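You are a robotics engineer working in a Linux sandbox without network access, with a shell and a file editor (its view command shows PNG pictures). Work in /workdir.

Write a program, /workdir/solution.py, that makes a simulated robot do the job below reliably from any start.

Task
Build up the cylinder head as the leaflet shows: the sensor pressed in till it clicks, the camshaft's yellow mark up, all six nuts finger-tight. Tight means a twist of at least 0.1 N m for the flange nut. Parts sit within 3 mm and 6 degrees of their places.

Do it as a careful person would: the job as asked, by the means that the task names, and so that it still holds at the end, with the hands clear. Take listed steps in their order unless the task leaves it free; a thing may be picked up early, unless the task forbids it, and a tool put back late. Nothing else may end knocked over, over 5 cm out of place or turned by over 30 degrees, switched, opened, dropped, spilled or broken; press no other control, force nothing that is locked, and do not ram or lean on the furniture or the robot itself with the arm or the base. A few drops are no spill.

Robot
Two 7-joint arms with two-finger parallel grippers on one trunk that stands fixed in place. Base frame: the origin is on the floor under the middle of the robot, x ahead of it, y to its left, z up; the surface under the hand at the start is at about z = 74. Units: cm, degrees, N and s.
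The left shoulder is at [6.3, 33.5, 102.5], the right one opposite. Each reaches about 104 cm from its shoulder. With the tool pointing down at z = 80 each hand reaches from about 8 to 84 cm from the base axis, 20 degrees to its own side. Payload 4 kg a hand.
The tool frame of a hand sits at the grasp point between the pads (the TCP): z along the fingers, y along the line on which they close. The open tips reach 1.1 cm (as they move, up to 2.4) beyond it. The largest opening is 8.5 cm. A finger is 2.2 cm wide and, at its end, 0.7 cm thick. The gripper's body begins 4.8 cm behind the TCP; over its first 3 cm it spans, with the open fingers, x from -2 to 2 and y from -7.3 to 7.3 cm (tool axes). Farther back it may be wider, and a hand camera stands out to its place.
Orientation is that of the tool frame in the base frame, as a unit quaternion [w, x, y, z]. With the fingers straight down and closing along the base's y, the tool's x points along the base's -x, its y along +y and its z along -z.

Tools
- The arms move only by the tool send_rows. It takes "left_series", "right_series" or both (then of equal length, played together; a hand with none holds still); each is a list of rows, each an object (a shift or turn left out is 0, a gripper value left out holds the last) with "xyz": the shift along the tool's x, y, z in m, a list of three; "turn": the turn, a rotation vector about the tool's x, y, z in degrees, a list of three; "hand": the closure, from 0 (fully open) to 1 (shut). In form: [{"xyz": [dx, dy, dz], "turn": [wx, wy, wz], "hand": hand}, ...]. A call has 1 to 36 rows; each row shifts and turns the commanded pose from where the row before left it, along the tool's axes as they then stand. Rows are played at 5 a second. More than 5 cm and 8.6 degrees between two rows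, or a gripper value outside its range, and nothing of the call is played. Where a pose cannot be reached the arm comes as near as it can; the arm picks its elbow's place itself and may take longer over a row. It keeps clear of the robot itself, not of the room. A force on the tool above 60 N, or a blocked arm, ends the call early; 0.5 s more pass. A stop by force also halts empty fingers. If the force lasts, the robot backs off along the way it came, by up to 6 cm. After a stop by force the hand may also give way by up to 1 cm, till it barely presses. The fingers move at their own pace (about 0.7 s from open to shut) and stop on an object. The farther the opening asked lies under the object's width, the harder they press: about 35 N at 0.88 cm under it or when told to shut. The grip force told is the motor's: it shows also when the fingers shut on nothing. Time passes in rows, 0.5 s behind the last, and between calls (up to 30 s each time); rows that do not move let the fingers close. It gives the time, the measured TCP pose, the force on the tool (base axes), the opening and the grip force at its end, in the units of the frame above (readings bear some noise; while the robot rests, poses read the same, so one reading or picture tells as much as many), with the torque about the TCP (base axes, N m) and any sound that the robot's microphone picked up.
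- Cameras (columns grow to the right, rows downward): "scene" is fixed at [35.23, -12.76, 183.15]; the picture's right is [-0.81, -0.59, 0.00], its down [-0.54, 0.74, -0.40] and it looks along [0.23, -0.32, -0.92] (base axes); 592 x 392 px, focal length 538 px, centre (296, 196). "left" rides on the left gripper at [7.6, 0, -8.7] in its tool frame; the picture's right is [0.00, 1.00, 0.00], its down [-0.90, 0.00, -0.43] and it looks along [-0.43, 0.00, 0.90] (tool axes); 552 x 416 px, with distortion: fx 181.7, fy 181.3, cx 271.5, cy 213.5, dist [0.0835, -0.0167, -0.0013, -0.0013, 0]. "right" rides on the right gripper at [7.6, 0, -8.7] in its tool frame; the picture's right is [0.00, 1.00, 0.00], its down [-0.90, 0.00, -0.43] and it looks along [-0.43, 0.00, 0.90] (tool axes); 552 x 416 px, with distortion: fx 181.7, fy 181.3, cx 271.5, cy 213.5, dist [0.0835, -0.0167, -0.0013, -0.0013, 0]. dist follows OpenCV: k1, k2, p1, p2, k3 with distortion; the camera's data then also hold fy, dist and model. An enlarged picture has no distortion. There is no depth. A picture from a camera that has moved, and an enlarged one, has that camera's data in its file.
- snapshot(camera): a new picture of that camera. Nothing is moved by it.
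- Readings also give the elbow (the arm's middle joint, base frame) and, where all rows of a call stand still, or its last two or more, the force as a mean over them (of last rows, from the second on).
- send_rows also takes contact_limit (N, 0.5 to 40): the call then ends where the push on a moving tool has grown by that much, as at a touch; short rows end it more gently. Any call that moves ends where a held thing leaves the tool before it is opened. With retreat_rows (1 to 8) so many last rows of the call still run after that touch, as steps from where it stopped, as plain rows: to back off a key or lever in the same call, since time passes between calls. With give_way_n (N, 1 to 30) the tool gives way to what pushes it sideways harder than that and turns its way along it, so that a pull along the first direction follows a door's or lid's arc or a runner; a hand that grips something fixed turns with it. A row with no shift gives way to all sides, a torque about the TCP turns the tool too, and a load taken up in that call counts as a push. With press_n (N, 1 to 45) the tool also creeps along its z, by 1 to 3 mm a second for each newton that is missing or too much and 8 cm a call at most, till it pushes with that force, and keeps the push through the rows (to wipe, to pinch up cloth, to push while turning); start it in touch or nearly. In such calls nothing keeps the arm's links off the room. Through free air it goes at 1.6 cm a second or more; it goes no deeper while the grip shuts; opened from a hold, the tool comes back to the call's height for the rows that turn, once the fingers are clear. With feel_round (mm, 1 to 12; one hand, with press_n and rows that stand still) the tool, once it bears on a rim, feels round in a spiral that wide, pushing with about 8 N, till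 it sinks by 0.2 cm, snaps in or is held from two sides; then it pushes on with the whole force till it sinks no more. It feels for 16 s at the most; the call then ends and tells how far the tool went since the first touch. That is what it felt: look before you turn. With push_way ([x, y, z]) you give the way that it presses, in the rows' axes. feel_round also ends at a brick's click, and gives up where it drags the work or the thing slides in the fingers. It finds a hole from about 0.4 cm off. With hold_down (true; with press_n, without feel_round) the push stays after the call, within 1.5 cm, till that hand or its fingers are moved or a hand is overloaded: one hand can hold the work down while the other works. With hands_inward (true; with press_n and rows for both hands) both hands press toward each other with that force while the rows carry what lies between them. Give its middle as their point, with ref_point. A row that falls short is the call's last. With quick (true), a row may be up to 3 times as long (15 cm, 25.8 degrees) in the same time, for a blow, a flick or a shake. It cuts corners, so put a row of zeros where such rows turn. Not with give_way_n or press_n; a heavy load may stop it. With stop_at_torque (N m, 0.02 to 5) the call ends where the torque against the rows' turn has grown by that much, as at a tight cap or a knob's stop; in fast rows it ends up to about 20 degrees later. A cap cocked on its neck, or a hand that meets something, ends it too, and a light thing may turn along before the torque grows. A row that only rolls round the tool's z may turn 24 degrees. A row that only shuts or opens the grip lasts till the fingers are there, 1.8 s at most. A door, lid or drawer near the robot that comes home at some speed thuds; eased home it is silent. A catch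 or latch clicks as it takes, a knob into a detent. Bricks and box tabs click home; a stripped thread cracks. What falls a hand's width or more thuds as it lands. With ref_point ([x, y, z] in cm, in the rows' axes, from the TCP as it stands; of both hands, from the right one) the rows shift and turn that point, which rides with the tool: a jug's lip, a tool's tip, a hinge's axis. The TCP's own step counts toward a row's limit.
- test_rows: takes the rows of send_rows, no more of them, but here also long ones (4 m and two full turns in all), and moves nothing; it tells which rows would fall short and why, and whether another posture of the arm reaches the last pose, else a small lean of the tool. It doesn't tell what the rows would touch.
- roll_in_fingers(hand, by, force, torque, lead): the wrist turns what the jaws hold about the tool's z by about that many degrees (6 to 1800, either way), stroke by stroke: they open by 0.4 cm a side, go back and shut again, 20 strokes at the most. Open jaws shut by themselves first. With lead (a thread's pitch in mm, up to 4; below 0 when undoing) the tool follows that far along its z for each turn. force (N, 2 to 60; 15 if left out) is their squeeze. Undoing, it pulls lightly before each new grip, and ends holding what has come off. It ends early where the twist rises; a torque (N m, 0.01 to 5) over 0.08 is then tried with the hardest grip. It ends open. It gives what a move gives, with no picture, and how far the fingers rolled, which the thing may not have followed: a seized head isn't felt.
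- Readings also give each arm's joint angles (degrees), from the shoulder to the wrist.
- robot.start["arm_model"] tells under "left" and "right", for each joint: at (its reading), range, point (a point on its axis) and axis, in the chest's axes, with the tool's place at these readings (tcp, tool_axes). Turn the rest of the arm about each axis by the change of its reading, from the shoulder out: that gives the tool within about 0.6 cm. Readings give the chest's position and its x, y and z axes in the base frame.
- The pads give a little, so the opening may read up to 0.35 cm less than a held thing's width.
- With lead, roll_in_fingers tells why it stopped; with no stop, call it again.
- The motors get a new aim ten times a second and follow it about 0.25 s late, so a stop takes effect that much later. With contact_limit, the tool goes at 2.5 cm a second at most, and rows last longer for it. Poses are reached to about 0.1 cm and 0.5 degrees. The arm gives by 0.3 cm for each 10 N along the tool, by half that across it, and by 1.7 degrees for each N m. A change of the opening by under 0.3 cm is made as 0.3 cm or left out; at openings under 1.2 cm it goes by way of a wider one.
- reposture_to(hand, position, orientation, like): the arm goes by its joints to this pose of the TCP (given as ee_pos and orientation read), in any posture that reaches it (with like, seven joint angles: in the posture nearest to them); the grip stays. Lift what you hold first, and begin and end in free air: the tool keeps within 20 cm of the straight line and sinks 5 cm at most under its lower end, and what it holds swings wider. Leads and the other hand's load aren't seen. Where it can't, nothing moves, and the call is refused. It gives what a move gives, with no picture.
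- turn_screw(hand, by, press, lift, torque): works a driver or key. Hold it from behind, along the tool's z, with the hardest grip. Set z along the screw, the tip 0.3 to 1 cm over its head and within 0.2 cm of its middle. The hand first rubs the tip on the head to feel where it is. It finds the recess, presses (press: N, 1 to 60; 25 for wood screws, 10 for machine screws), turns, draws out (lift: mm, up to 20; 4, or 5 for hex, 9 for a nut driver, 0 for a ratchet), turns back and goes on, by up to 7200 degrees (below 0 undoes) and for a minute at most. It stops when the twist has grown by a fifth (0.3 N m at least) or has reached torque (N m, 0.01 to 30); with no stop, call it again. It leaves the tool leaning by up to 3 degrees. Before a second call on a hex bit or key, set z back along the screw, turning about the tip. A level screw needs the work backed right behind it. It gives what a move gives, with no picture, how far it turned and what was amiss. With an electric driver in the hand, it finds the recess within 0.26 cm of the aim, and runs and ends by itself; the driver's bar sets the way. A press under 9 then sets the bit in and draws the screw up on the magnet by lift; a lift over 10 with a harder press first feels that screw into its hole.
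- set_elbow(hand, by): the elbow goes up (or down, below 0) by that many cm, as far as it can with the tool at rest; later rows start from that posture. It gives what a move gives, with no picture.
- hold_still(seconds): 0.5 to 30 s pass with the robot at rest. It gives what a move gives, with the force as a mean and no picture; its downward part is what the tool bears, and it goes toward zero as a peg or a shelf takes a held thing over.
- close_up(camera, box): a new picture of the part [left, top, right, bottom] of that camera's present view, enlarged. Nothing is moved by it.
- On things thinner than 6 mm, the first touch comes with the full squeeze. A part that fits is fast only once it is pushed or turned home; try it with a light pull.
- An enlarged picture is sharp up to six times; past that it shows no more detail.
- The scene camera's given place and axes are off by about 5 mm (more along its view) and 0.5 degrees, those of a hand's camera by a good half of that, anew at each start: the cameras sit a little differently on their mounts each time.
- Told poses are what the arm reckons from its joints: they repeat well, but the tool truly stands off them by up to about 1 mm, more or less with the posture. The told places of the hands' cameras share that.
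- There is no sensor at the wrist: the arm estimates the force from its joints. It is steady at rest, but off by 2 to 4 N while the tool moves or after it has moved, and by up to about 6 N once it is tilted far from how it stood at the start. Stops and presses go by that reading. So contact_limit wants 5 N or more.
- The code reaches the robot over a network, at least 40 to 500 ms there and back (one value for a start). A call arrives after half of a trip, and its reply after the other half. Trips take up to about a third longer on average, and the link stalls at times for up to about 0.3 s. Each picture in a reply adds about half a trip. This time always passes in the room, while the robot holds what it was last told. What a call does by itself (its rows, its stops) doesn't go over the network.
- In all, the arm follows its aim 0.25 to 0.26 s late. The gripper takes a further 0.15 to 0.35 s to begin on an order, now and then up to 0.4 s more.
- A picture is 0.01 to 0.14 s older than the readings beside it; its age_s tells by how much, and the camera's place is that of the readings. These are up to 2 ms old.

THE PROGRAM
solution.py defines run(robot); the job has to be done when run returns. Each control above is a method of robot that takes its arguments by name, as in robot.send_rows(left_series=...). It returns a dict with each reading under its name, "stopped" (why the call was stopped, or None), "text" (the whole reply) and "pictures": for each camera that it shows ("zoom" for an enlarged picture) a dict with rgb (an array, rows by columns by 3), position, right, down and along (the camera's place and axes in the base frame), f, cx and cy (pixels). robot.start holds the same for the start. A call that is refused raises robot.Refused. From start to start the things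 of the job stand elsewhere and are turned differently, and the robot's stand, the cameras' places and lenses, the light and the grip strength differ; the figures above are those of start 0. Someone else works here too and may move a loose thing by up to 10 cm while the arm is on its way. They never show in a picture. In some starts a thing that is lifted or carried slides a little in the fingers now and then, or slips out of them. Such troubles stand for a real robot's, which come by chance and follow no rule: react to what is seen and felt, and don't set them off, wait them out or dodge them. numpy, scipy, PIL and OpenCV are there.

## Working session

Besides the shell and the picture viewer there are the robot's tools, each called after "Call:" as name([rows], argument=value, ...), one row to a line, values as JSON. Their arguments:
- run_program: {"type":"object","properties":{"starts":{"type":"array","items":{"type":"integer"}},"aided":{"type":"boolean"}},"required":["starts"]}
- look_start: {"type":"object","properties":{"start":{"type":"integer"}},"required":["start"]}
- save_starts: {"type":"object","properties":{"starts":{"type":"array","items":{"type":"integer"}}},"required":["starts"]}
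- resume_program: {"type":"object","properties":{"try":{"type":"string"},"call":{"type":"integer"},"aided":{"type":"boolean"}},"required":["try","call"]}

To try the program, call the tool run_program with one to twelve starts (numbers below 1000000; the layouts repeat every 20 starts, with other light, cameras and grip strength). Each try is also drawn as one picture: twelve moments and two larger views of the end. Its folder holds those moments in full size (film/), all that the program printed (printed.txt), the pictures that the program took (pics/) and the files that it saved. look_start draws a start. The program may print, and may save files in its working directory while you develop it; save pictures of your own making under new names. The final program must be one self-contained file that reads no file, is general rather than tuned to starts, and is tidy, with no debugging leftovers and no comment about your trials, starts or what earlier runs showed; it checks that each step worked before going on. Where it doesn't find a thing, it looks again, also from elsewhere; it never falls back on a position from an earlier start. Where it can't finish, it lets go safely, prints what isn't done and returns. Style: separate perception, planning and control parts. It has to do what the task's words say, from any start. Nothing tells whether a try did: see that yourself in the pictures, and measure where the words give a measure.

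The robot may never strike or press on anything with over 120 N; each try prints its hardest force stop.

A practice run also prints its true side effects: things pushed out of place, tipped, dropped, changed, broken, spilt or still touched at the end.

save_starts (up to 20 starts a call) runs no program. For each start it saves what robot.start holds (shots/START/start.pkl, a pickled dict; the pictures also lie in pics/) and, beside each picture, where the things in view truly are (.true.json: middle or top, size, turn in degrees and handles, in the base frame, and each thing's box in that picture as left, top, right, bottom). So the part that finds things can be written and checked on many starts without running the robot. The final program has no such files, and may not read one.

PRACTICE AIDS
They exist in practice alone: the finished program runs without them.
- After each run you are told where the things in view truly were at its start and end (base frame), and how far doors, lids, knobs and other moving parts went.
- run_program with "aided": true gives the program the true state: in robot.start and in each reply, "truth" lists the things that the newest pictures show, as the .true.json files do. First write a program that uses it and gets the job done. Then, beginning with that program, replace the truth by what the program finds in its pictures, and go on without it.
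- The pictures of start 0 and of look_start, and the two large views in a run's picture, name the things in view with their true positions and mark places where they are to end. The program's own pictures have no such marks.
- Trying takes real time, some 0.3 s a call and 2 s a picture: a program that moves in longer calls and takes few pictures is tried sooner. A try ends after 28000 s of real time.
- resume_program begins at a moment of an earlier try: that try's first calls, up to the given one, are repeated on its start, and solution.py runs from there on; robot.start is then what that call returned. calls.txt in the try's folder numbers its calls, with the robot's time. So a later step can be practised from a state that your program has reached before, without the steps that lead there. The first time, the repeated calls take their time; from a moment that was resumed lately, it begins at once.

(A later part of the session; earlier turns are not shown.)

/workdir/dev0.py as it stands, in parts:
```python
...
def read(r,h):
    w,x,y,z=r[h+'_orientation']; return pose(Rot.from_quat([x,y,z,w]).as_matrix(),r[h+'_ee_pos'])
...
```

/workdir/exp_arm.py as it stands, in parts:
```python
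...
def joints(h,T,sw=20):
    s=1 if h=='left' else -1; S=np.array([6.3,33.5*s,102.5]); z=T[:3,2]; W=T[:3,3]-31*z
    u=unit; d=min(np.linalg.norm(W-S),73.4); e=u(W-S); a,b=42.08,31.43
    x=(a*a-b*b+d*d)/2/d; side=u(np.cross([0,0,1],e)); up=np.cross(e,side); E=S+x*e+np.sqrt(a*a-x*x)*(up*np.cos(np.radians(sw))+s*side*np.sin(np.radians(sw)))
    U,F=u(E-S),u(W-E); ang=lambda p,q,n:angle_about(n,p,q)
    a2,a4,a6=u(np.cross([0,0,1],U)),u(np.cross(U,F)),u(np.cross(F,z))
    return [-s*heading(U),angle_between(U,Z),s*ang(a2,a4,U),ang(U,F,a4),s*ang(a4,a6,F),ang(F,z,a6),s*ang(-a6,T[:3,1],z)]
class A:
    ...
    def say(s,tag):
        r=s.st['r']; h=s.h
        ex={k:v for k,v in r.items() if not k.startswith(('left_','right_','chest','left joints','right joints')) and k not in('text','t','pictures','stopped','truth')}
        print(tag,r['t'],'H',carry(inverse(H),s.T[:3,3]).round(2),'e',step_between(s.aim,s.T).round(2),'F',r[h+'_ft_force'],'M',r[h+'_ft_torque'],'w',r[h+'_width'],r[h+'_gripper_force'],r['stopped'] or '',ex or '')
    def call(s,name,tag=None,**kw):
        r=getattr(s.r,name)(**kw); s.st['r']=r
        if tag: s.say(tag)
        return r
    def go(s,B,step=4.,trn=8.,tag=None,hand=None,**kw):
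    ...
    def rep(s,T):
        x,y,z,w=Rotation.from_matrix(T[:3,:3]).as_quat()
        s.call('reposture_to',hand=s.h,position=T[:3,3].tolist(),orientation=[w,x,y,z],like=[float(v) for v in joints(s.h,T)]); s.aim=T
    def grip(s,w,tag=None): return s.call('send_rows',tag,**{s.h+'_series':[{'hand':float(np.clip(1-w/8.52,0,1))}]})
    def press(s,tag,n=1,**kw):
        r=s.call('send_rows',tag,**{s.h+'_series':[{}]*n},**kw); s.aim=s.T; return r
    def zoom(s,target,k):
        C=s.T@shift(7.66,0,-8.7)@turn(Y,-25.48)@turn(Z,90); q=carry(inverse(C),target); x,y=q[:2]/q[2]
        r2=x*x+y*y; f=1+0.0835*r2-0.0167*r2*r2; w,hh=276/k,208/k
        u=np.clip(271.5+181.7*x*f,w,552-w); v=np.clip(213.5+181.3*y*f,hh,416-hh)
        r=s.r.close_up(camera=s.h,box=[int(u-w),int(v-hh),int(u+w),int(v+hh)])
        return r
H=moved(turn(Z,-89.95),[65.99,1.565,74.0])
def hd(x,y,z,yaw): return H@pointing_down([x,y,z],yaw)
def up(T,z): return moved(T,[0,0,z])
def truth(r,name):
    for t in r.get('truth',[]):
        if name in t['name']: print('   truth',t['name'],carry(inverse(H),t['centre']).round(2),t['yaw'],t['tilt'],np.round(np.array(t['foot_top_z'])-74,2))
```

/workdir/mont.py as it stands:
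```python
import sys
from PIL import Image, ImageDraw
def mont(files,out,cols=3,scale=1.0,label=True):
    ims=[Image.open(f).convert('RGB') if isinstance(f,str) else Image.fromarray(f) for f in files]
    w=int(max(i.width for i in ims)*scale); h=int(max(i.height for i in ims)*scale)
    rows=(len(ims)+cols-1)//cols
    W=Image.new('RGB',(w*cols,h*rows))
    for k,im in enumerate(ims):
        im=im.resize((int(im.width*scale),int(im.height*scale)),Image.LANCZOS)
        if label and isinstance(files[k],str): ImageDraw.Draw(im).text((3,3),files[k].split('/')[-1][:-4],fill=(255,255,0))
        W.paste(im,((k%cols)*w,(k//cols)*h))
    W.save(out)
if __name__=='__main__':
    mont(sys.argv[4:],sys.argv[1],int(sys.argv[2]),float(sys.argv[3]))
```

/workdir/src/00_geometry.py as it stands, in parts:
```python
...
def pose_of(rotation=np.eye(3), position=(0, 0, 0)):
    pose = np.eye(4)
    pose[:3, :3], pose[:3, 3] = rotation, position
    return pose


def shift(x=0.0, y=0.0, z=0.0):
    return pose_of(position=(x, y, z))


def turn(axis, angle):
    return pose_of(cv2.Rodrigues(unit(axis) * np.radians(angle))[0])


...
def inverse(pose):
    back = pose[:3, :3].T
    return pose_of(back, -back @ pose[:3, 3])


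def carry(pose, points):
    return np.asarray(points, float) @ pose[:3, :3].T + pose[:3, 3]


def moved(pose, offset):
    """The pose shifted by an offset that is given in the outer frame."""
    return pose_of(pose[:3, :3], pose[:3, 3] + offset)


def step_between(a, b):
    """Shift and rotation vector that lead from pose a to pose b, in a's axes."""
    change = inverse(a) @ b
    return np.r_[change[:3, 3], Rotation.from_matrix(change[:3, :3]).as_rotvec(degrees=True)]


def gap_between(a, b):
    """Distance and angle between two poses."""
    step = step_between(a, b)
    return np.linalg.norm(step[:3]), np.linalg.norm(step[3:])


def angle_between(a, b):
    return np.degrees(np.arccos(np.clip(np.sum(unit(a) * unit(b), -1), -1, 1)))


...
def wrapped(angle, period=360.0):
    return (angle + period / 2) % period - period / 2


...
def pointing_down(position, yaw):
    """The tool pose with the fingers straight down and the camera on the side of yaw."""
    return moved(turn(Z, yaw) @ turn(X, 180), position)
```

View /workdir/v/a.png

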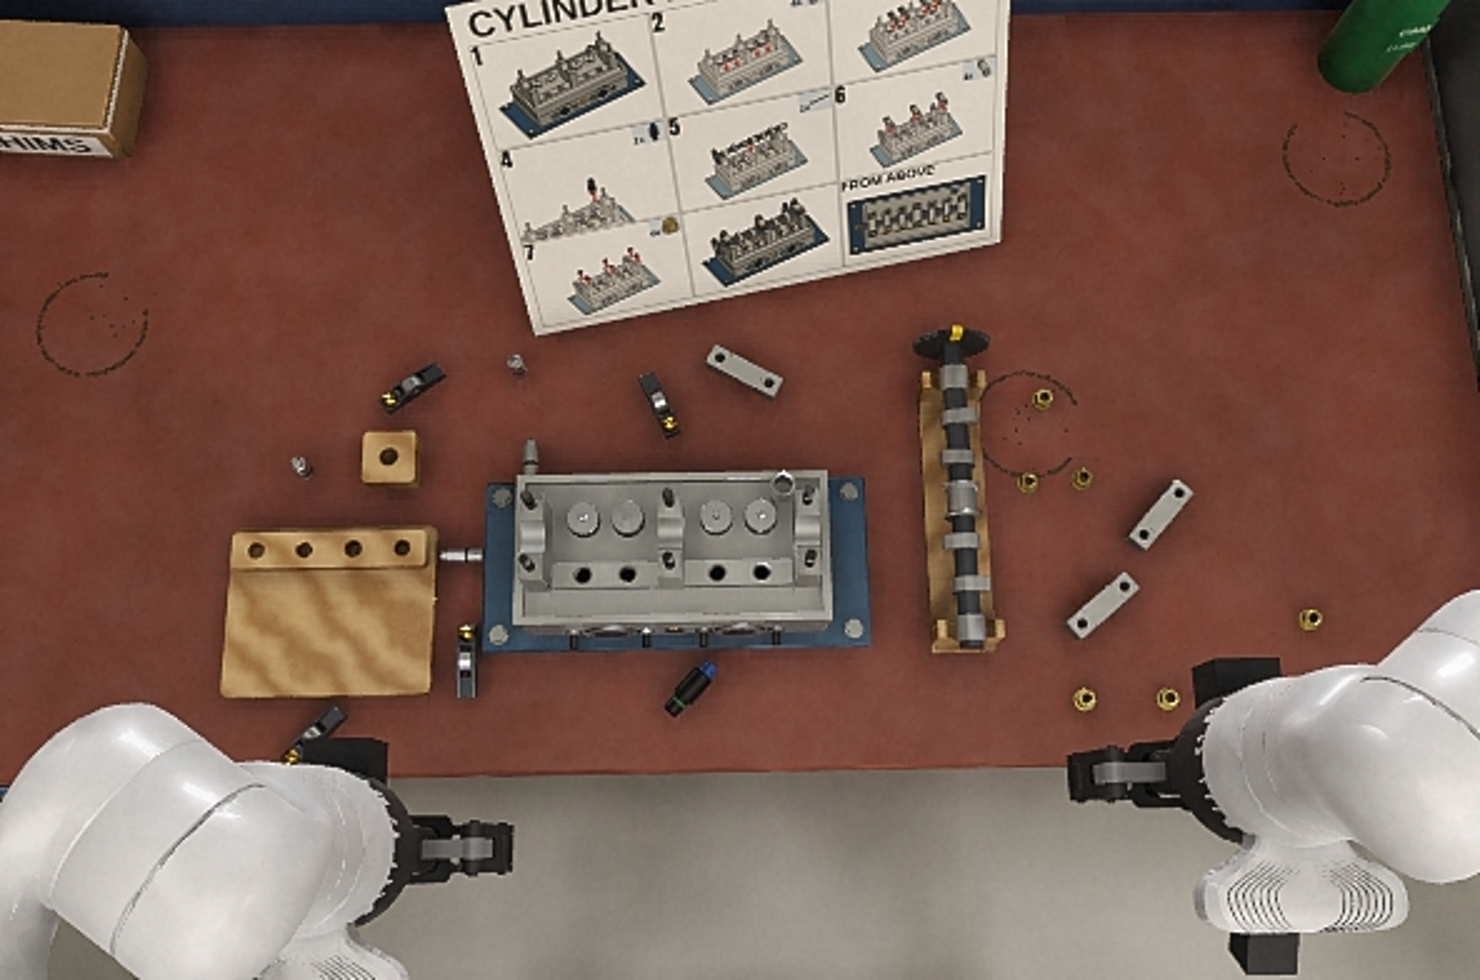

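```bash
cd /workdir && cat > solution.py <<'EOF'
exec(open('/workdir/exp_arm.py').read())
def run(robot):
    st={'r':robot.start}; L=A(robot,'left',st); R=A(robot,'right',st)
    R.rep(pointing_down([35,-45,105],0))
    # sensor: x toward blue
    S0=moved(turn(Z,-43),[54.79,1.02,74.93])
    g=pointing_down([1.2,0,-.93+.3+2.4],0)
    G=S0@g; L.rep(up(G,15)); L.grip(3.5); L.go(up(G,4)); L.go(G,step=1.5,tag='at'); L.grip(0,'grip'); L.go(up(G,12))
    S1=H@shift(-8,-13.2,.95)@turn(Z,180)
    g1=S1@g; print(np.round(joints('left',g1)))
    L.go(up(g1,12)); L.go(up(g1,1)); L.go(up(g1,-.5),step=.1,contact_limit=5,tag='down'); L.grip(3.5); L.go(up(g1,6)); L.zoom(S1[:3,3],4)
    # leaning grasp, camera above (on the nose side)
    g=shift(1.5,0,0)@turn(Y,45)@pointing_down([0,0,0],180)@shift(0,0,-2.4+.05)
    G=S1@g; print(np.round(joints('left',G)))
    L.go(up(g1,16)); L.rep(up(G,16)); L.go(up(G,4)); L.zoom(S1[:3,3],4); L.go(G,step=1,tag='at'); L.grip(0,'grip'); L.go(up(G,25)); L.zoom(carry(L.T,[0,0,2.5]),5)
    S2=H@shift(8.8,4.6,8.4)@turn(Z,180)@turn(Y,-90)
    G=S2@g; print(carry(inverse(H),G[:3,3]),G[:3,2],np.round(joints('left',G)))
    L.rep(up(G,14)); L.zoom(carry(L.T,[0,0,2.5]),5); L.go(up(G,2.5),step=2,tag='hover'); L.zoom(carry(L.T,[0,0,3]),4)
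    L.go(up(G,-.3),step=.1,contact_limit=6,tag='insert'); L.zoom(carry(L.T,[0,0,3]),4)
    L.grip(3); L.go(L.aim@shift(0,0,-5)); L.zoom(carry(H,[8.8,4.6,10]),4); L.go(up(L.aim,12))
    R_=hd(8.8,4.6,11.96+2.4,38)
    L.rep(pointing_down([40,45,105],0))
    R.rep(up(R_,8)); R.grip(0); R.zoom(carry(H,[8.8,4.6,10]),4); R.go(up(R_,1.5)); R.go(up(R_,-.3),step=.1,contact_limit=6,tag='touch')
    for n in (15,30,45): R.press('press%d'%n,n=5,press_n=n)
    R.go(up(R_,8)); R.zoom(carry(H,[8.8,4.6,10]),4)
    # camshaft
    C0=moved(turn(Z,-179.7),[70.03,-21.9,78.1]); g=pointing_down([-5.25,0,1.5],180)
    G=C0@g; print(np.round(joints('right',G)))
    R.go(up(R_,14)); R.go(up(G,20)); R.grip(5); R.go(up(G,4)); R.go(G,step=1.5,tag='at'); R.grip(0,'grip'); R.go(up(G,2),step=.5); R.call('hold_still','weigh',seconds=1)
    R.go(up(G,18),step=2); truth(R.zoom(carry(R.T,[0,0,2]),1.5),'camsh')
    G=H@shift(0,0,11.3)@g; print(np.round(joints('right',G)))
    R.go(up(G,10),step=3,trn=6); R.go(up(G,2.5),step=1.5); truth(R.zoom(carry(R.T,[0,0,2]),1.5),'camsh')
    R.go(up(G,-.5),step=.1,contact_limit=6,tag='lay'); truth(R.zoom(carry(R.T,[0,0,2]),1.5),'camsh')
    R.grip(4,'open'); R.go(up(G,12)); truth(R.zoom(carry(H,[0,0,11]),1.5),'camsh')
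    # cap
    K0=moved(turn(Z,-141.04),[61.665,-33.507,74]); g=pointing_down([0,0,.6+2.4],90)
    G=K0@g; R.go(up(G,22)); R.grip(3.5); R.go(up(G,4)); R.go(G,step=1.5,tag='at'); R.grip(0,'grip'); R.go(up(G,20)); R.zoom(carry(R.T,[0,0,2]),3)
    G=H@shift(10.5,0,11.3)@g; print(np.round(joints('right',G)))
    R.go(up(G,9)); R.go(up(G,3.5),step=1.5); R.zoom(carry(R.T,[0,0,3]),3)
    R.go(up(G,-.3),step=.12,contact_limit=6,tag='cap'); truth(R.zoom(carry(R.T,[0,0,3]),3),'cap')
    R.grip(3,'open'); R.go(up(G,9)); truth(R.zoom(carry(H,[10.5,0,13]),3),'cap')
    # nut
    N0=moved(turn(Z,-160.4),[54.15,-31.75,74]); g=pointing_down([0,0,.3+2.4],180)
    G=N0@g; R.go(up(G,22)); R.go(up(G,4)); R.go(G,step=1.5,tag='at'); R.grip(0,'grip'); R.go(up(G,20)); R.zoom(carry(R.T,[0,0,2]),5)
    G=hd(10.5,-2.4,14.25+2.7,90)
    R.go(up(G,6)); R.go(up(G,1),step=1.5); R.zoom(carry(R.T,[0,0,3]),5)
    R.go(up(G,-1),step=.08,contact_limit=5,tag='nut'); truth(R.zoom(carry(R.T,[0,0,3]),5),'nut')
    for i in range(4):
        r=R.call('roll_in_fingers','roll',hand='right',by=1200,lead=1.25,torque=.15); print(r['text'][:400]); truth(R.zoom(carry(R.T,[0,0,3]),5),'nut')
EOF
```

```text
(no output)
```

Call:
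run_program(starts=[3], aided=true)

```text
start 3: the program crashed; ended at 52 s after 22 calls; force stops 0; side effects: ch sensor is still touched; picture: runs/010_start3/film.png
truly, at the start (base frame, cm): lash adjuster middle [74.5, 32.8, 75.8], turned 91.0 degrees; roller follower middle [81.9, 24.2, 74.9], turned -144.0 degrees; lash adjuster middle [75.2, 13.8, 74.6], turned 91.0 degrees; roller follower middle [58.1, 18.6, 74.9], turned 91.0 degrees; lash adjuster middle [66.9, 19.3, 74.6], turned 179.0 degrees; roller follower middle [52.2, 30.8, 74.9], turned -134.0 degrees; lash adjuster middle [83.2, 15.0, 75.8], turned 33.0 degrees; roller follower middle [80.0, 2.8, 74.9], turned -66.0 degrees; camshaft middle [71.2, -22.1, 78.1], turned -180.0 degrees; bearing cap middle [82.5, -4.5, 74.9], turned 150.0 degrees; bearing cap middle [69.2, -39.1, 74.9], turned -133.0 degrees; bearing cap middle [61.6, -33.5, 74.9], turned -141.0 degrees; flange nut middle [72.7, -33.0, 74.6], turned -131.0 degrees; flange nut middle [60.4, -50.9, 74.6], turned -72.0 degrees; flange nut middle [72.5, -28.4, 74.6], turned 113.0 degrees; flange nut middle [54.1, -31.7, 74.6], turned -160.0 degrees
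truly, at the end (base frame, cm): lash adjuster middle [74.5, 32.8, 75.8], turned 91.0 degrees; roller follower middle [81.9, 24.2, 74.9], turned -144.0 degrees; lash adjuster middle [75.2, 13.8, 74.6], turned 91.0 degrees; roller follower middle [58.1, 18.6, 74.9], turned 91.0 degrees; lash adjuster middle [66.9, 19.3, 74.6], turned 179.0 degrees; roller follower middle [52.2, 30.8, 74.9], turned -134.0 degrees; lash adjuster middle [83.2, 15.0, 75.8], turned 33.0 degrees; roller follower middle [80.0, 2.8, 74.9], turned -66.0 degrees; camshaft middle [71.2, -22.1, 78.1], turned -180.0 degrees; bearing cap middle [82.5, -4.5, 74.9], turned 150.0 degrees; bearing cap middle [69.2, -39.1, 74.9], turned -133.0 degrees; bearing cap middle [61.6, -33.5, 74.9], turned -141.0 degrees; flange nut middle [72.7, -33.0, 74.6], turned -131.0 degrees; flange nut middle [60.4, -50.9, 74.6], turned -72.0 degrees; flange nut middle [72.5, -28.4, 74.6], turned 113.0 degrees; flange nut middle [54.1, -31.7, 74.6], turned -160.0 degrees
at 19.4 H [  1.48 -10.51   2.98] e [-0.05  0.22 -0.28  0.53  0.41 -0.29] F [-6.6, 0.4, 7.5] M [0.07, -0.78, 0.24] w 3.56 0.1  
grip 20.7 H [  1.35 -10.3    2.71] e [ 0.01 -0.02 -0.01  0.3   0.13  0.07] F [0.2, 0.5, 2.8] M [-0.05, -0.12, 0.03] w 1.87 34.8  
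[  10.   50.  -26.   91.   28.   46. -139.]
down 30.3 H [ -9.14 -13.19   2.71] e [-0.06  0.01 -0.49 -0.16 -0.    0.05] F [0.1, -0.5, 0.9] M [0.05, -0.24, 0.06] w 1.87 34.4 stopped in row 14 (left hand): the force on the tool changed by as much as was asked; the commanded pose now lies on the row's line, as far along as the tool got {'stopped in row 14 (left hand)': "the force on the tool changed by as much as was asked; the commanded pose now lies on the row's line, as far along as the tool got"}
[-17.  57. -24. 103. -47.  35. 135.]
at 48.4 H [-11.15 -13.2    2.61] e [ 0.01  0.    0.01 -0.02  0.15  0.22] F [-2.8, -0.6, 1.6] M [0.15, -0.46, 0.14] w 3.51 0.0  
grip 49.6 H [-11.16 -13.2    2.63] e [ 0.02  0.   -0.01  0.11  0.08  0.1 ] F [-2.7, -0.5, 2.1] M [0.2, -0.47, 0.12] w 1.92 34.5  
[10.46170094  4.6        11.56170094] [-6.17066998e-04  7.07106512e-01 -7.07106781e-01] [ 44.  84. -20.   5.  55. 121.  55.]
Traceback (most recent call last):
  File "solution.py", line 18, in run
    L.rep(up(G,14)); L.zoom(carry(L.T,[0,0,2.5]),5); L.go(up(G,2.5),step=2,tag='hover'); L.zoom(carry(L.T,[0,0,3]),4)
    ~~~~~^^^^^^^^^^
  File "<string>", line 37, in rep
  File "<string>", line 19, in call
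Refused: it found no way there; nothing moved
```

```bash
cd /workdir; tail -4 runs/010_start3/calls.txt | cut -c1-200; python3 - <<'EOF'
s=open('solution.py').read()
a=s.index("    R.rep(pointing_down([35,-45,105],0))"); b=s.index("    S2=H@")
s=s[:a]+"    g=shift(1.5,0,0)@turn(Y,45)@pointing_down([0,0,0],180)@shift(0,0,-2.4+.05)\n"+s[b:]
s=s.replace("turn(Z,180)@turn(Y,-90)","turn(Y,-90)")
open('solution.py','w').write(s)
EOF
```

```text
18 48.4 s send_rows
19 49.6 s send_rows
20 51.5 s send_rows
21 51.6 s close_up
```

Call:
resume_program(try="010_start3", call=20, aided=true)

```text
start 3: the program crashed; ended at 52 s after 1 calls; force stops 0; side effects: ch sensor is still touched; picture: runs/011_start3/film.png
truly, at the start (base frame, cm): lash adjuster middle [74.5, 32.8, 75.8], turned 91.0 degrees; roller follower middle [81.9, 24.2, 74.9], turned -144.0 degrees; lash adjuster middle [75.2, 13.8, 74.6], turned 91.0 degrees; roller follower middle [58.1, 18.6, 74.9], turned 91.0 degrees; lash adjuster middle [66.9, 19.3, 74.6], turned 179.0 degrees; roller follower middle [52.2, 30.8, 74.9], turned -134.0 degrees; lash adjuster middle [83.2, 15.0, 75.8], turned 33.0 degrees; roller follower middle [80.0, 2.8, 74.9], turned -66.0 degrees; camshaft middle [71.2, -22.1, 78.1], turned -180.0 degrees; bearing cap middle [82.5, -4.5, 74.9], turned 150.0 degrees; bearing cap middle [69.2, -39.1, 74.9], turned -133.0 degrees; bearing cap middle [61.6, -33.5, 74.9], turned -141.0 degrees; flange nut middle [72.7, -33.0, 74.6], turned -131.0 degrees; flange nut middle [60.4, -50.9, 74.6], turned -72.0 degrees; flange nut middle [72.5, -28.4, 74.6], turned 113.0 degrees; flange nut middle [54.1, -31.7, 74.6], turned -160.0 degrees
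truly, at the end (base frame, cm): lash adjuster middle [74.5, 32.8, 75.8], turned 91.0 degrees; roller follower middle [81.9, 24.2, 74.9], turned -144.0 degrees; lash adjuster middle [75.2, 13.8, 74.6], turned 91.0 degrees; roller follower middle [58.1, 18.6, 74.9], turned 91.0 degrees; lash adjuster middle [66.9, 19.3, 74.6], turned 179.0 degrees; roller follower middle [52.2, 30.8, 74.9], turned -134.0 degrees; lash adjuster middle [83.2, 15.0, 75.8], turned 33.0 degrees; roller follower middle [80.0, 2.8, 74.9], turned -66.0 degrees; camshaft middle [71.2, -22.1, 78.1], turned -180.0 degrees; bearing cap middle [82.5, -4.5, 74.9], turned 150.0 degrees; bearing cap middle [69.2, -39.1, 74.9], turned -133.0 degrees; bearing cap middle [61.6, -33.5, 74.9], turned -141.0 degrees; flange nut middle [72.7, -33.0, 74.6], turned -131.0 degrees; flange nut middle [60.4, -50.9, 74.6], turned -72.0 degrees; flange nut middle [72.5, -28.4, 74.6], turned 113.0 degrees; flange nut middle [54.1, -31.7, 74.6], turned -160.0 degrees
[ 7.13829906  4.6        11.56170094] [ 6.17067001e-04 -7.07106512e-01 -7.07106781e-01] [  7.  66. -22.  50. -28.  56. -90.]
Traceback (most recent call last):
  File "solution.py", line 7, in run
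    L.rep(up(G,14)); L.zoom(carry(L.T,[0,0,2.5]),5); L.go(up(G,2.5),step=2,tag='hover'); L.zoom(carry(L.T,[0,0,3]),4)
    ~~~~~^^^^^^^^^^
  File "<string>", line 37, in rep
  File "<string>", line 19, in call
Refused: it found no way there; nothing moved
```

```bash
cd /workdir && cat >> exp_arm.py <<'EOF'
def travel(a,B,tag=None):
    A_=a.aim; s=1 if a.h=='left' else -1
    tA=joints(a.h,A_)[6]; tB=joints(a.h,B)[6]
    real=a.st['r'][a.h+'_joint angles'][6]; tA=real+wrapped(tA-real)
    ax=np.cross(A_[:3,2],B[:3,2]); an=angle_between(A_[:3,2],B[:3,2])
    def at(t):
        P=pose_of((turn(ax,an*t)@A_)[:3,:3],A_[:3,3]*(1-t)+B[:3,3]*t)
        return P@turn(Z,s*(tA+(tB-tA)*t-joints(a.h,P)[6]))
    n=1
    while 1:
        P=[at(i/n) for i in range(n+1)]; S=[step_between(p,q) for p,q in zip(P,P[1:])]
        if all(np.linalg.norm(x[:3])<4.8 and np.linalg.norm(x[3:])<8.4 for x in S): break
        n+=1
        if n>200: raise RuntimeError
    rs=[{'xyz':(x[:3]/100).tolist(),'turn':x[3:].tolist()} for x in S]; a.aim=B
    for i in range(0,n,36): r=a.call('send_rows',**{a.h+'_series':rs[i:i+36]})
    print('travel',n,np.round(joints(a.h,B)),r[a.h+'_joint angles'],np.round(gap_between(B,a.T),2),r['stopped'] or '')
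EOF
sed -i 's/L.rep(up(G,14))/travel(L,up(G,14))/; s/L.rep(pointing_down(\[40,45,105\],0))/travel(L,pointing_down([40,45,105],0))/; s/R.rep(up(R_,8))/travel(R,up(R_,8))/; s/R.go(up(G,2\([02]\))); R.g\(rip\|o\)/travel(R,up(G,2\1)); R.g\2/g' solution.py; sed -i "s/r\['stopped'\] or '',ex or ''/(r['stopped'] or '')[:75],{k:v for k,v in ex.items() if not k.startswith('stopped')} or ''/" exp_arm.py; cat solution.py | cut -c1-150
```

```text
exec(open('/workdir/exp_arm.py').read())
def run(robot):
    st={'r':robot.start}; L=A(robot,'left',st); R=A(robot,'right',st)
    g=shift(1.5,0,0)@turn(Y,45)@pointing_down([0,0,0],180)@shift(0,0,-2.4+.05)
    S2=H@shift(8.8,4.6,8.4)@turn(Y,-90)
    G=S2@g; print(carry(inverse(H),G[:3,3]),G[:3,2],np.round(joints('left',G)))
    travel(L,up(G,14)); L.zoom(carry(L.T,[0,0,2.5]),5); L.go(up(G,2.5),step=2,tag='hover'); L.zoom(carry(L.T,[0,0,3]),4)
    L.go(up(G,-.3),step=.1,contact_limit=6,tag='insert'); L.zoom(carry(L.T,[0,0,3]),4)
    L.grip(3); L.go(L.aim@shift(0,0,-5)); L.zoom(carry(H,[8.8,4.6,10]),4); L.go(up(L.aim,12))
    R_=hd(8.8,4.6,11.96+2.4,38)
    travel(L,pointing_down([40,45,105],0))
    travel(R,up(R_,8)); R.grip(0); R.zoom(carry(H,[8.8,4.6,10]),4); R.go(up(R_,1.5)); R.go(up(R_,-.3),step=.1,contact_limit=6,tag='touch')
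    for n in (15,30,45): R.press('press%d'%n,n=5,press_n=n)
    R.go(up(R_,8)); R.zoom(carry(H,[8.8,4.6,10]),4)
    # camshaft
    C0=moved(turn(Z,-179.7),[70.03,-21.9,78.1]); g=pointing_down([-5.25,0,1.5],180)
    G=C0@g; print(np.round(joints('right',G)))
    R.go(up(R_,14)); travel(R,up(G,20)); R.grip(5); R.go(up(G,4)); R.go(G,step=1.5,tag='at'); R.grip(0,'grip'); R.go(up(G,2),step=.5); R.call('hold_st
    R.go(up(G,18),step=2); truth(R.zoom(carry(R.T,[0,0,2]),1.5),'camsh')
    G=H@shift(0,0,11.3)@g; print(np.round(joints('right',G)))
    R.go(up(G,10),step=3,trn=6); R.go(up(G,2.5),step=1.5); truth(R.zoom(carry(R.T,[0,0,2]),1.5),'camsh')
    R.go(up(G,-.5),step=.1,contact_limit=6,tag='lay'); truth(R.zoom(carry(R.T,[0,0,2]),1.5),'camsh')
    R.grip(4,'open'); R.go(up(G,12)); truth(R.zoom(carry(H,[0,0,11]),1.5),'camsh')
    # cap
    K0=moved(turn(Z,-141.04),[61.665,-33.507,74]); g=pointing_down([0,0,.6+2.4],90)
    G=K0@g; travel(R,up(G,22)); R.grip(3.5); R.go(up(G,4)); R.go(G,step=1.5,tag='at'); R.grip(0,'grip'); R.go(up(G,20)); R.zoom(carry(R.T,[0,0,2]),3)
    G=H@shift(10.5,0,11.3)@g; print(np.round(joints('right',G)))
    R.go(up(G,9)); R.go(up(G,3.5),step=1.5); R.zoom(carry(R.T,[0,0,3]),3)
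    R.go(up(G,-.3),step=.12,contact_limit=6,tag='cap'); truth(R.zoom(carry(R.T,[0,0,3]),3),'cap')
    R.grip(3,'open'); R.go(up(G,9)); truth(R.zoom(carry(H,[10.5,0,13]),3),'cap')
    # nut
    N0=moved(turn(Z,-160.4),[54.15,-31.75,74]); g=pointing_down([0,0,.3+2.4],180)
    G=N0@g; travel(R,up(G,22)); R.go(up(G,4)); R.go(G,step=1.5,tag='at'); R.grip(0,'grip'); R.go(up(G,20)); R.zoom(carry(R.T,[0,0,2]),5)
    G=hd(10.5,-2.4,14.25+2.7,90)
    R.go(up(G,6)); R.go(up(G,1),step=1.5); R.zoom(carry(R.T,[0,0,3]),5)
    R.go(up(G,-1),step=.08,contact_limit=5,tag='nut'); truth(R.zoom(carry(R.T,[0,0,3]),5),'nut')
    for i in range(4):
        r=R.call('roll_in_fingers','roll',hand='right',by=1200,lead=1.25,torque=.15); print(r['text'][:400]); truth(R.zoom(carry(R.T,[0,0,3]),5),'nut'
```

Call:
resume_program(try="010_start3", call=20, aided=true)

```text
start 3: the program ran to its end; ended at 353 s after 73 calls; force stops 0; side effects: none; picture: runs/012_start3/film.png
truly, at the start (base frame, cm): lash adjuster middle [74.5, 32.8, 75.8], turned 91.0 degrees; roller follower middle [81.9, 24.2, 74.9], turned -144.0 degrees; lash adjuster middle [75.2, 13.8, 74.6], turned 91.0 degrees; roller follower middle [58.1, 18.6, 74.9], turned 91.0 degrees; lash adjuster middle [66.9, 19.3, 74.6], turned 179.0 degrees; roller follower middle [52.2, 30.8, 74.9], turned -134.0 degrees; lash adjuster middle [83.2, 15.0, 75.8], turned 33.0 degrees; roller follower middle [80.0, 2.8, 74.9], turned -66.0 degrees; camshaft middle [71.2, -22.1, 78.1], turned -180.0 degrees; bearing cap middle [82.5, -4.5, 74.9], turned 150.0 degrees; bearing cap middle [69.2, -39.1, 74.9], turned -133.0 degrees; bearing cap middle [61.6, -33.5, 74.9], turned -141.0 degrees; flange nut middle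 [72.7, -33.0, 74.6], turned -131.0 degrees; flange nut middle [60.4, -50.9, 74.6], turned -72.0 degrees; flange nut middle [72.5, -28.4, 74.6], turned 113.0 degrees; flange nut middle [54.1, -31.7, 74.6], turned -160.0 degrees
truly, at the end (base frame, cm): lash adjuster middle [74.5, 32.8, 75.8], turned 91.0 degrees; roller follower middle [81.9, 24.2, 74.9], turned -144.0 degrees; lash adjuster middle [75.2, 13.8, 74.6], turned 91.0 degrees; roller follower middle [58.1, 18.6, 74.9], turned 91.0 degrees; lash adjuster middle [66.9, 19.3, 74.6], turned 179.0 degrees; roller follower middle [52.2, 30.8, 74.9], turned -134.0 degrees; lash adjuster middle [83.2, 15.0, 75.8], turned 33.0 degrees; roller follower middle [80.0, 2.8, 74.9], turned -66.0 degrees; camshaft middle [77.2, -17.1, 76.5], turned -115.0 degrees; bearing cap middle [85.7, -5.1, 74.9], turned -158.0 degrees; bearing cap middle [69.2, -39.1, 74.9], turned -133.0 degrees; bearing cap middle [66.1, -9.1, 86.2], turned -90.0 degrees; flange nut middle [72.7, -33.0, 74.6], turned -131.0 degrees; flange nut middle [60.4, -50.9, 74.6], turned -72.0 degrees; flange nut middle [74.1, -28.8, 74.6], turned 120.0 degrees; flange nut middle [63.6, -9.0, 87.6], turned 179.0 degrees
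-0.002, 1.0, -0.002, -0.003]
left_ft_force: [-1.8, 2.0, 2.2]
left_mean force: [-1.73, 2.01, 2.22]
left_ft_torque: [-0.37, -0.34, -0.09]
left_width: 2.96
left_gripper_force: 0.1
left_joint angles: [-12.5, 8.1, 7.9, 96.3, -0.9, 75.9, 20.7]
left_elbow: [11.82, 34.8, 144.1]
right_ee_pos: [63.62, -8.96, 90.27]
right_orientation: [0.01, -0.
   truth flange nut [34.57  6.68  0.6 ] -131.0 0 [0.  1.1]
   truth flange nut [52.46 -5.64  0.6 ] -72.0 0 [0.  1.1]
   truth flange nut [30.37  8.08  0.6 ] 120.0 0 [0.  1.1]
   truth flange nut [10.56 -2.4  13.8 ] -151.0 0 [13.2 14.3]
   truth flange nut [ 40.05 -11.92   0.6 ] 177.0 0 [0.  1.1]
roll 341.2 H [10.52 -2.35 16.25] e [-0.04  0.02  0.3  -0.46  0.91 -1.38] F [-1.9, 0.8, -0.5] M [0.05, -0.26, 0.06] w 2.13 0.0 the twist at the wrist rose to the torque asked for {'stops so far': 3, 'fingers rolled': 373.0, 'strokes': 5}
t: 341.2
left_ee_pos: [40.31, 45.01, 105.35]
left_orientation: [-0.002, 1.0, -0.002, -0.003]
left_ft_force: [-1.1, 1.1, 2.3]
left_mean force: [-1.12, 1.09, 2.23]
left_ft_torque: [-0.28, -0.25, -0.06]
left_width: 2.96
left_gripper_force: 0.0
left_joint angles: [-12.5, 8.1, 7.9, 96.3, -0.9, 75.9, 20.7]
left_elbow: [11.82, 34.8, 144.1]
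right_ee_pos: [63.65, -8.96, 90.25]
right_orientation: [0.001, 1.
   truth flange nut [34.57  6.68  0.6 ] -131.0 0 [0.  1.1]
   truth flange nut [52.46 -5.64  0.6 ] -72.0 0 [0.  1.1]
   truth flange nut [30.37  8.08  0.6 ] 120.0 0 [0.  1.1]
   truth flange nut [10.56 -2.4  13.7 ] -179.0 0 [13.1 14.2]
   truth flange nut [ 40.05 -11.92   0.6 ] 177.0 0 [0.  1.1]
roll 353.4 H [10.52 -2.36 16.26] e [-0.05  0.02  0.29 -0.46  0.92  1.49] F [-1.2, 1.4, 1.4] M [-0.19, -0.2, -0.09] w 2.0 0.0 the twist at the wrist rose to the torque asked for {'stops so far': 3, 'fingers rolled': 2.0, 'strokes': 2}
t: 353.4
left_ee_pos: [40.31, 45.01, 105.35]
left_orientation: [-0.002, 1.0, -0.002, -0.003]
left_ft_force: [-1.3, 1.1, 2.3]
left_mean force: [-1.28, 1.08, 2.29]
left_ft_torque: [-0.27, -0.29, -0.06]
left_width: 2.96
left_gripper_force: 0.0
left_joint angles: [-12.5, 8.1, 7.9, 96.3, -0.9, 75.9, 20.7]
left_elbow: [11.82, 34.8, 144.1]
right_ee_pos: [63.64, -8.96, 90.26]
right_orientation: [0.001, 1.
   truth flange nut [34.57  6.68  0.6 ] -131.0 0 [0.  1.1]
   truth flange nut [52.46 -5.64  0.6 ] -72.0 0 [0.  1.1]
   truth flange nut [30.37  8.08  0.6 ] 120.0 0 [0.  1.1]
   truth flange nut [10.56 -2.4  13.6 ] 179.0 0 [13.1 14.2]
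   truth flange nut [ 40.05 -11.92   0.6 ] 177.0 0 [0.  1.1]
```

```bash
cd /workdir; grep -v '^left_\|^right_\|^t:\|truth flange nut \[\(34\|52\|30\| 40\)' runs/012_start3/printed.txt | cut -c1-260; python3 mont.py v/a.png 4 0.68 runs/012_start3/pics/*zoom.png
```

```text
[ 7.13829906  4.6        11.56170094] [ 6.17067001e-04 -7.07106512e-01 -7.07106781e-01] [  7.  66. -22.  50. -28.  56. -90.]
travel 22 [   8.   58.  -23.   40.  -25.   70. -102.] [15.9, 57.7, 5.0, 39.0, -49.7, 76.4, -94.3] [0.18 0.21] 
hover 58.5 H [ 7.15  4.72 13.95] e [ 0.07  0.12  0.09 -0.31 -0.3  -0.17] F [-2.5, -0.4, 1.6] M [0.21, -0.38, 0.05] w 1.92 34.9  
insert 64.5 H [ 7.21  4.67 11.82] e [-0.44  0.07 -0.34 -0.36 -0.26 -0.07] F [-1.8, 0.0, 3.1] M [0.13, -0.35, -0.03] w 1.92 34.5 stopped in row 27 (left hand): the force on the tool changed by as much as  
travel 14 [-74.  15. -70.  98.  15.  77.   1.] [-12.5, 8.2, 7.8, 96.3, -0.9, 75.9, 20.7] [0.5  0.47] 
travel 16 [ 21.  68. -20.   6.  20. 106. -75.] [20.7, 69.2, -33.6, 4.4, 32.6, 106.6, -75.2] [0.2  0.51] 
touch 83.9 H [ 8.79  4.6  14.63] e [-0.01 -0.01 -0.57 -0.05 -0.1  -0.15] F [-1.6, 0.3, 0.3] M [0.02, -0.29, 0.1] w 0.0 26.1 stopped in row 18 (right hand): the force on the tool changed by as much as 
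press15 85.4 H [ 8.74  4.65 14.61] e [-0.01 -0.07  0.02  0.46  0.16  0.15] F [-2.8, -1.1, 14.7] M [-0.02, -0.09, 0.1] w 0.0 28.2  
press30 87.0 H [ 8.79  4.62 14.51] e [ 0.02  0.06  0.1   0.15  0.05 -0.  ] F [-8.9, -2.9, 29.6] M [-0.16, 0.26, 0.21] w 0.0 25.1  {'heard': 'snap'}
press45 88.6 H [ 8.78  4.61 14.5 ] e [-0.01  0.    0.01  0.31  0.11 -0.  ] F [-13.4, -5.1, 44.2] M [-0.21, 0.4, 0.2] w 0.0 25.2  
GO 89.8 H [ 8.74  4.71 18.87] e [ 0.02 -0.13  3.49 -0.82 -0.11 -0.15] F [-1.1, 0.9, 0.7] M [-0.16, -0.22, 0.04] w 0.0 28.2  
[  4.  70. -21.  34.  20.  78. -16.]
GO 91.0 H [ 8.75  4.5  20.65] e [-0.1   0.05  7.71 -0.46 -0.16 -0.15] F [0.1, -0.8, -0.1] M [0.23, 0.09, 0.03] w 0.0 28.0  {'right hand out of reach, approached as far as the arm can': 'row 1 (row 1: joint 4 at its end (1 is at the shoulder); short by 1.1 cm a
travel 7 [  9.  66. -20.   6.  20. 109. -10.] [7.1, 71.3, -32.8, 8.9, 31.6, 101.7, -11.8] [7.76 0.37] 
GO 97.6 H [23.47  9.26  2.91] e [-0.01  0.03  6.69 -0.23 -0.    0.07] F [-4.6, -0.2, 13.1] M [0.13, -0.28, 0.24] w 5.15 3.6  
at 99.7 H [24.02  9.8   0.6 ] e [ 0.53  0.58  5.   -0.23  1.26  0.41] F [-5.9, -5.5, 34.4] M [-0.14, 0.05, -0.05] w 7.85 11.4  
grip 105.2 H [24.03  9.81  0.6 ] e [ 0.54  0.59  5.   -0.23  1.26  0.41] F [-6.4, -5.4, 34.2] M [-0.2, -0.15, -0.05] w 7.85 10.8  
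GO 107.4 H [23.95  9.43  0.96] e [ 0.16  0.51  6.64 -0.46  0.23  0.3 ] F [-1.2, -4.5, 13.1] M [0.14, -0.22, -0.05] w 6.71 7.6  
weigh 109.0 H [23.93  9.43  1.01] e [ 0.16  0.49  6.59 -0.46 -0.    0.3 ] F [-0.6, -2.4, 13.5] M [-0.13, -0.24, 0.08] w 6.63 8.0  
GO 110.7 H [23.25  9.11  5.36] e [-0.16 -0.19 18.24  0.   -0.34 -0.16] F [-0.7, 0.1, -0.6] M [0.07, -0.15, -0.14] w 3.17 34.6 stopped in row 3 (right hand): the held thing left the tool; the commanded  
   truth camshaft [22.97  4.79  4.1 ] 179.0 35 [-0.5  8.7]
[ 33.  75. -20.   6.  20.  99.  55.]
GO 113.6 H [11.29  6.05 13.33] e [-16.54   6.05   9.47  -5.34 -10.28  31.45] F [-0.6, -3.2, -1.4] M [0.05, 0.01, 0.07] w 3.17 35.2 stopped in row 12 (right hand): the arm was blocked (hand on something outs {'stops so far': 1}
GO 116.5 H [10.77  6.35 13.45] e [-16.02   6.35   1.85  -8.   -14.87  18.42] F [0.8, -4.6, -4.3] M [-0.19, -0.23, 0.13] w 3.17 35.0 stopped in row 7 (right hand): the arm was blocked (hand on something outsi {'stops so far': 2}
   truth camshaft [14.57  5.5   8.8 ] -103.0 43 [-2.4 20. ]
lay 118.8 H [10.84  6.36 13.46] e [-16.09   6.36  -1.16  -7.66 -14.2   18.41] F [0.8, -2.8, -4.1] M [-0.11, -0.14, 0.02] w 3.17 35.3 stopped in row 8 (right hand): the force on the tool changed by as much as  {'stops so far': 2}
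   truth camshaft [14.57  5.5   8.8 ] -103.0 43 [-2.4 20. ]
open 120.0 H [10.87  6.34 13.72] e [-0.09  0.03 -0.24  0.15  0.34 -0.57] F [-1.4, -1.8, 0.6] M [-0.24, -0.32, 0.04] w 4.0 0.1  {'stops so far': 2}
GO 121.7 H [10.13  6.   14.64] e [-15.38   6.    10.16  -6.93 -17.38  12.04] F [9.5, -0.7, -1.5] M [-0.01, 0.11, 0.0] w 3.87 0.1 stopped in row 4 (right hand): the arm was blocked (hand on something outsi {'right hand out of reach, approached as far as the arm
   truth camshaft [18.67 11.19  2.5 ] -115.0 168 [-2.3  7.2]
travel 19 [-15.  38. -30.  66.  18.  80. -64.] [-2.5, 36.4, -2.8, 65.9, 1.1, 78.2, -51.6] [0.42 0.95] 
GO 129.2 H [34.96 -4.84  6.75] e [-0.39  0.31  0.25  0.01 -0.77 -0.01] F [-1.4, 1.5, -0.3] M [-0.15, -0.17, -0.09] w 3.51 0.1  {'stops so far': 3}
at 130.3 H [34.95 -4.93  2.72] e [-0.45  0.37  0.28 -0.14 -0.82 -0.11] F [-1.8, 0.3, 0.5] M [-0.03, -0.37, 0.06] w 3.51 0.2  {'stops so far': 3}
grip 131.5 H [34.95 -4.94  2.72] e [-0.46  0.38  0.28 -0.14 -0.82 -0.11] F [-1.9, 0.5, 0.5] M [-0.04, -0.39, 0.04] w 1.79 35.0  {'stops so far': 3}
GO 133.8 H [35.06 -4.69 22.66] e [-0.22  0.26  0.34 -0.14 -0.82 -0.11] F [-0.8, 0.1, -0.2] M [0.16, -0.27, -0.01] w 1.79 34.7  {'stops so far': 3}
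[ 14.  56. -24.  50.  20.  77. -32.]
cap 141.3 H [10.44 -0.35 16.99] e [-0.35 -0.06 -2.99  0.11 -0.8   0.39] F [-1.5, 0.1, -0.6] M [0.05, -0.17, -0.03] w 1.79 35.1 stopped in row 10 (right hand): the force on the tool changed by as much as {'stops so far': 3}
   truth bearing cap [ 6.68 19.7   0.9 ] -158.0 0 [0.  1.8]
   truth bearing cap [40.67  3.17  0.9 ] -133.0 0 [0.  1.8]
   truth bearing cap [10.57  0.1  15.2 ] -91.0 0 [14.2 16.1]
open 142.4 H [10.43 -0.34 16.99] e [ 0.01 -0.01 -0.    0.11 -0.   -0.12] F [-0.8, 0.2, -0.7] M [0.07, -0.17, -0.02] w 3.04 0.1  {'stops so far': 3}
   truth bearing cap [ 6.68 19.7   0.9 ] -158.0 0 [0.  1.8]
   truth bearing cap [40.67  3.17  0.9 ] -133.0 0 [0.  1.8]
   truth bearing cap [10.67  0.1  12.2 ] -90.0 0 [11.3 13.1]
travel 6 [-21.  29. -37.  84.  18.  73.   2.] [-9.4, 27.6, -16.6, 83.0, 8.0, 70.6, 11.7] [0.19 0.27] 
at 149.8 H [ 33.24 -11.71   2.59] e [ 0.17 -0.    0.11  0.11  0.02 -0.21] F [-1.2, 0.6, 0.3] M [0.12, -0.21, -0.03] w 3.04 0.0  {'stops so far': 3}
grip 151.9 H [ 33.31 -11.71   2.67] e [ 0.15  0.06  0.03  0.09  0.13 -0.21] F [-2.5, 2.1, 2.4] M [0.04, -0.4, -0.07] w 1.27 34.6  {'stops so far': 3}
nut 161.1 H [10.5  -2.31 16.55] e [ 0.09  0.   -0.6   0.34  0.   -0.41] F [-0.2, 0.4, 1.0] M [0.07, -0.06, 0.11] w 1.27 35.0 stopped in row 18 (right hand): the force on the tool changed by as much as {'stops so far': 3}
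   truth flange nut [10.56 -2.4  14.4 ] -180.0 0 [13.8 14.9]
roll 222.2 H [10.51 -2.33 16.43] e [-2.0000e-02  1.0000e-02  1.2000e-01  1.1300e+00 -3.2000e-01  1.5091e+02] F [-0.5, 0.4, 1.6] M [0.06, -0.13, 0.01] w 2.0 0.1  {'stops so far': 3, 'fingers rolled': 870.0, 'strokes': 6}
   truth flange nut [10.56 -2.4  14.1 ] 29.0 0 [13.5 14.6]
roll 293.3 H [10.52 -2.38 16.27] e [-7.0000e-02  2.0000e-02  2.8000e-01  1.4400e+00  7.7000e-01  1.5126e+02] F [-0.2, 0.7, 0.0] M [-0.01, -0.05, -0.1] w 2.13 0.0  {'stops so far': 3, 'fingers rolled': 900.0, 'strokes': 6}
   truth flange nut [10.56 -2.4  13.8 ] -151.0 0 [13.2 14.3]
roll 341.2 H [10.52 -2.35 16.25] e [-0.04  0.02  0.3  -0.46  0.91 -1.38] F [-1.9, 0.8, -0.5] M [0.05, -0.26, 0.06] w 2.13 0.0 the twist at the wrist rose to the torque asked for {'stops so far': 3, 'fingers rolled': 373.0, 'strokes': 5}
   truth flange nut [10.56 -2.4  13.7 ] -179.0 0 [13.1 14.2]
roll 353.4 H [10.52 -2.36 16.26] e [-0.05  0.02  0.29 -0.46  0.92  1.49] F [-1.2, 1.4, 1.4] M [-0.19, -0.2, -0.09] w 2.0 0.0 the twist at the wrist rose to the torque asked for {'stops so far': 3, 'fingers rolled': 2.0, 'strokes': 2}
   truth flange nut [10.56 -2.4  13.6 ] 179.0 0 [13.1 14.2]
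```

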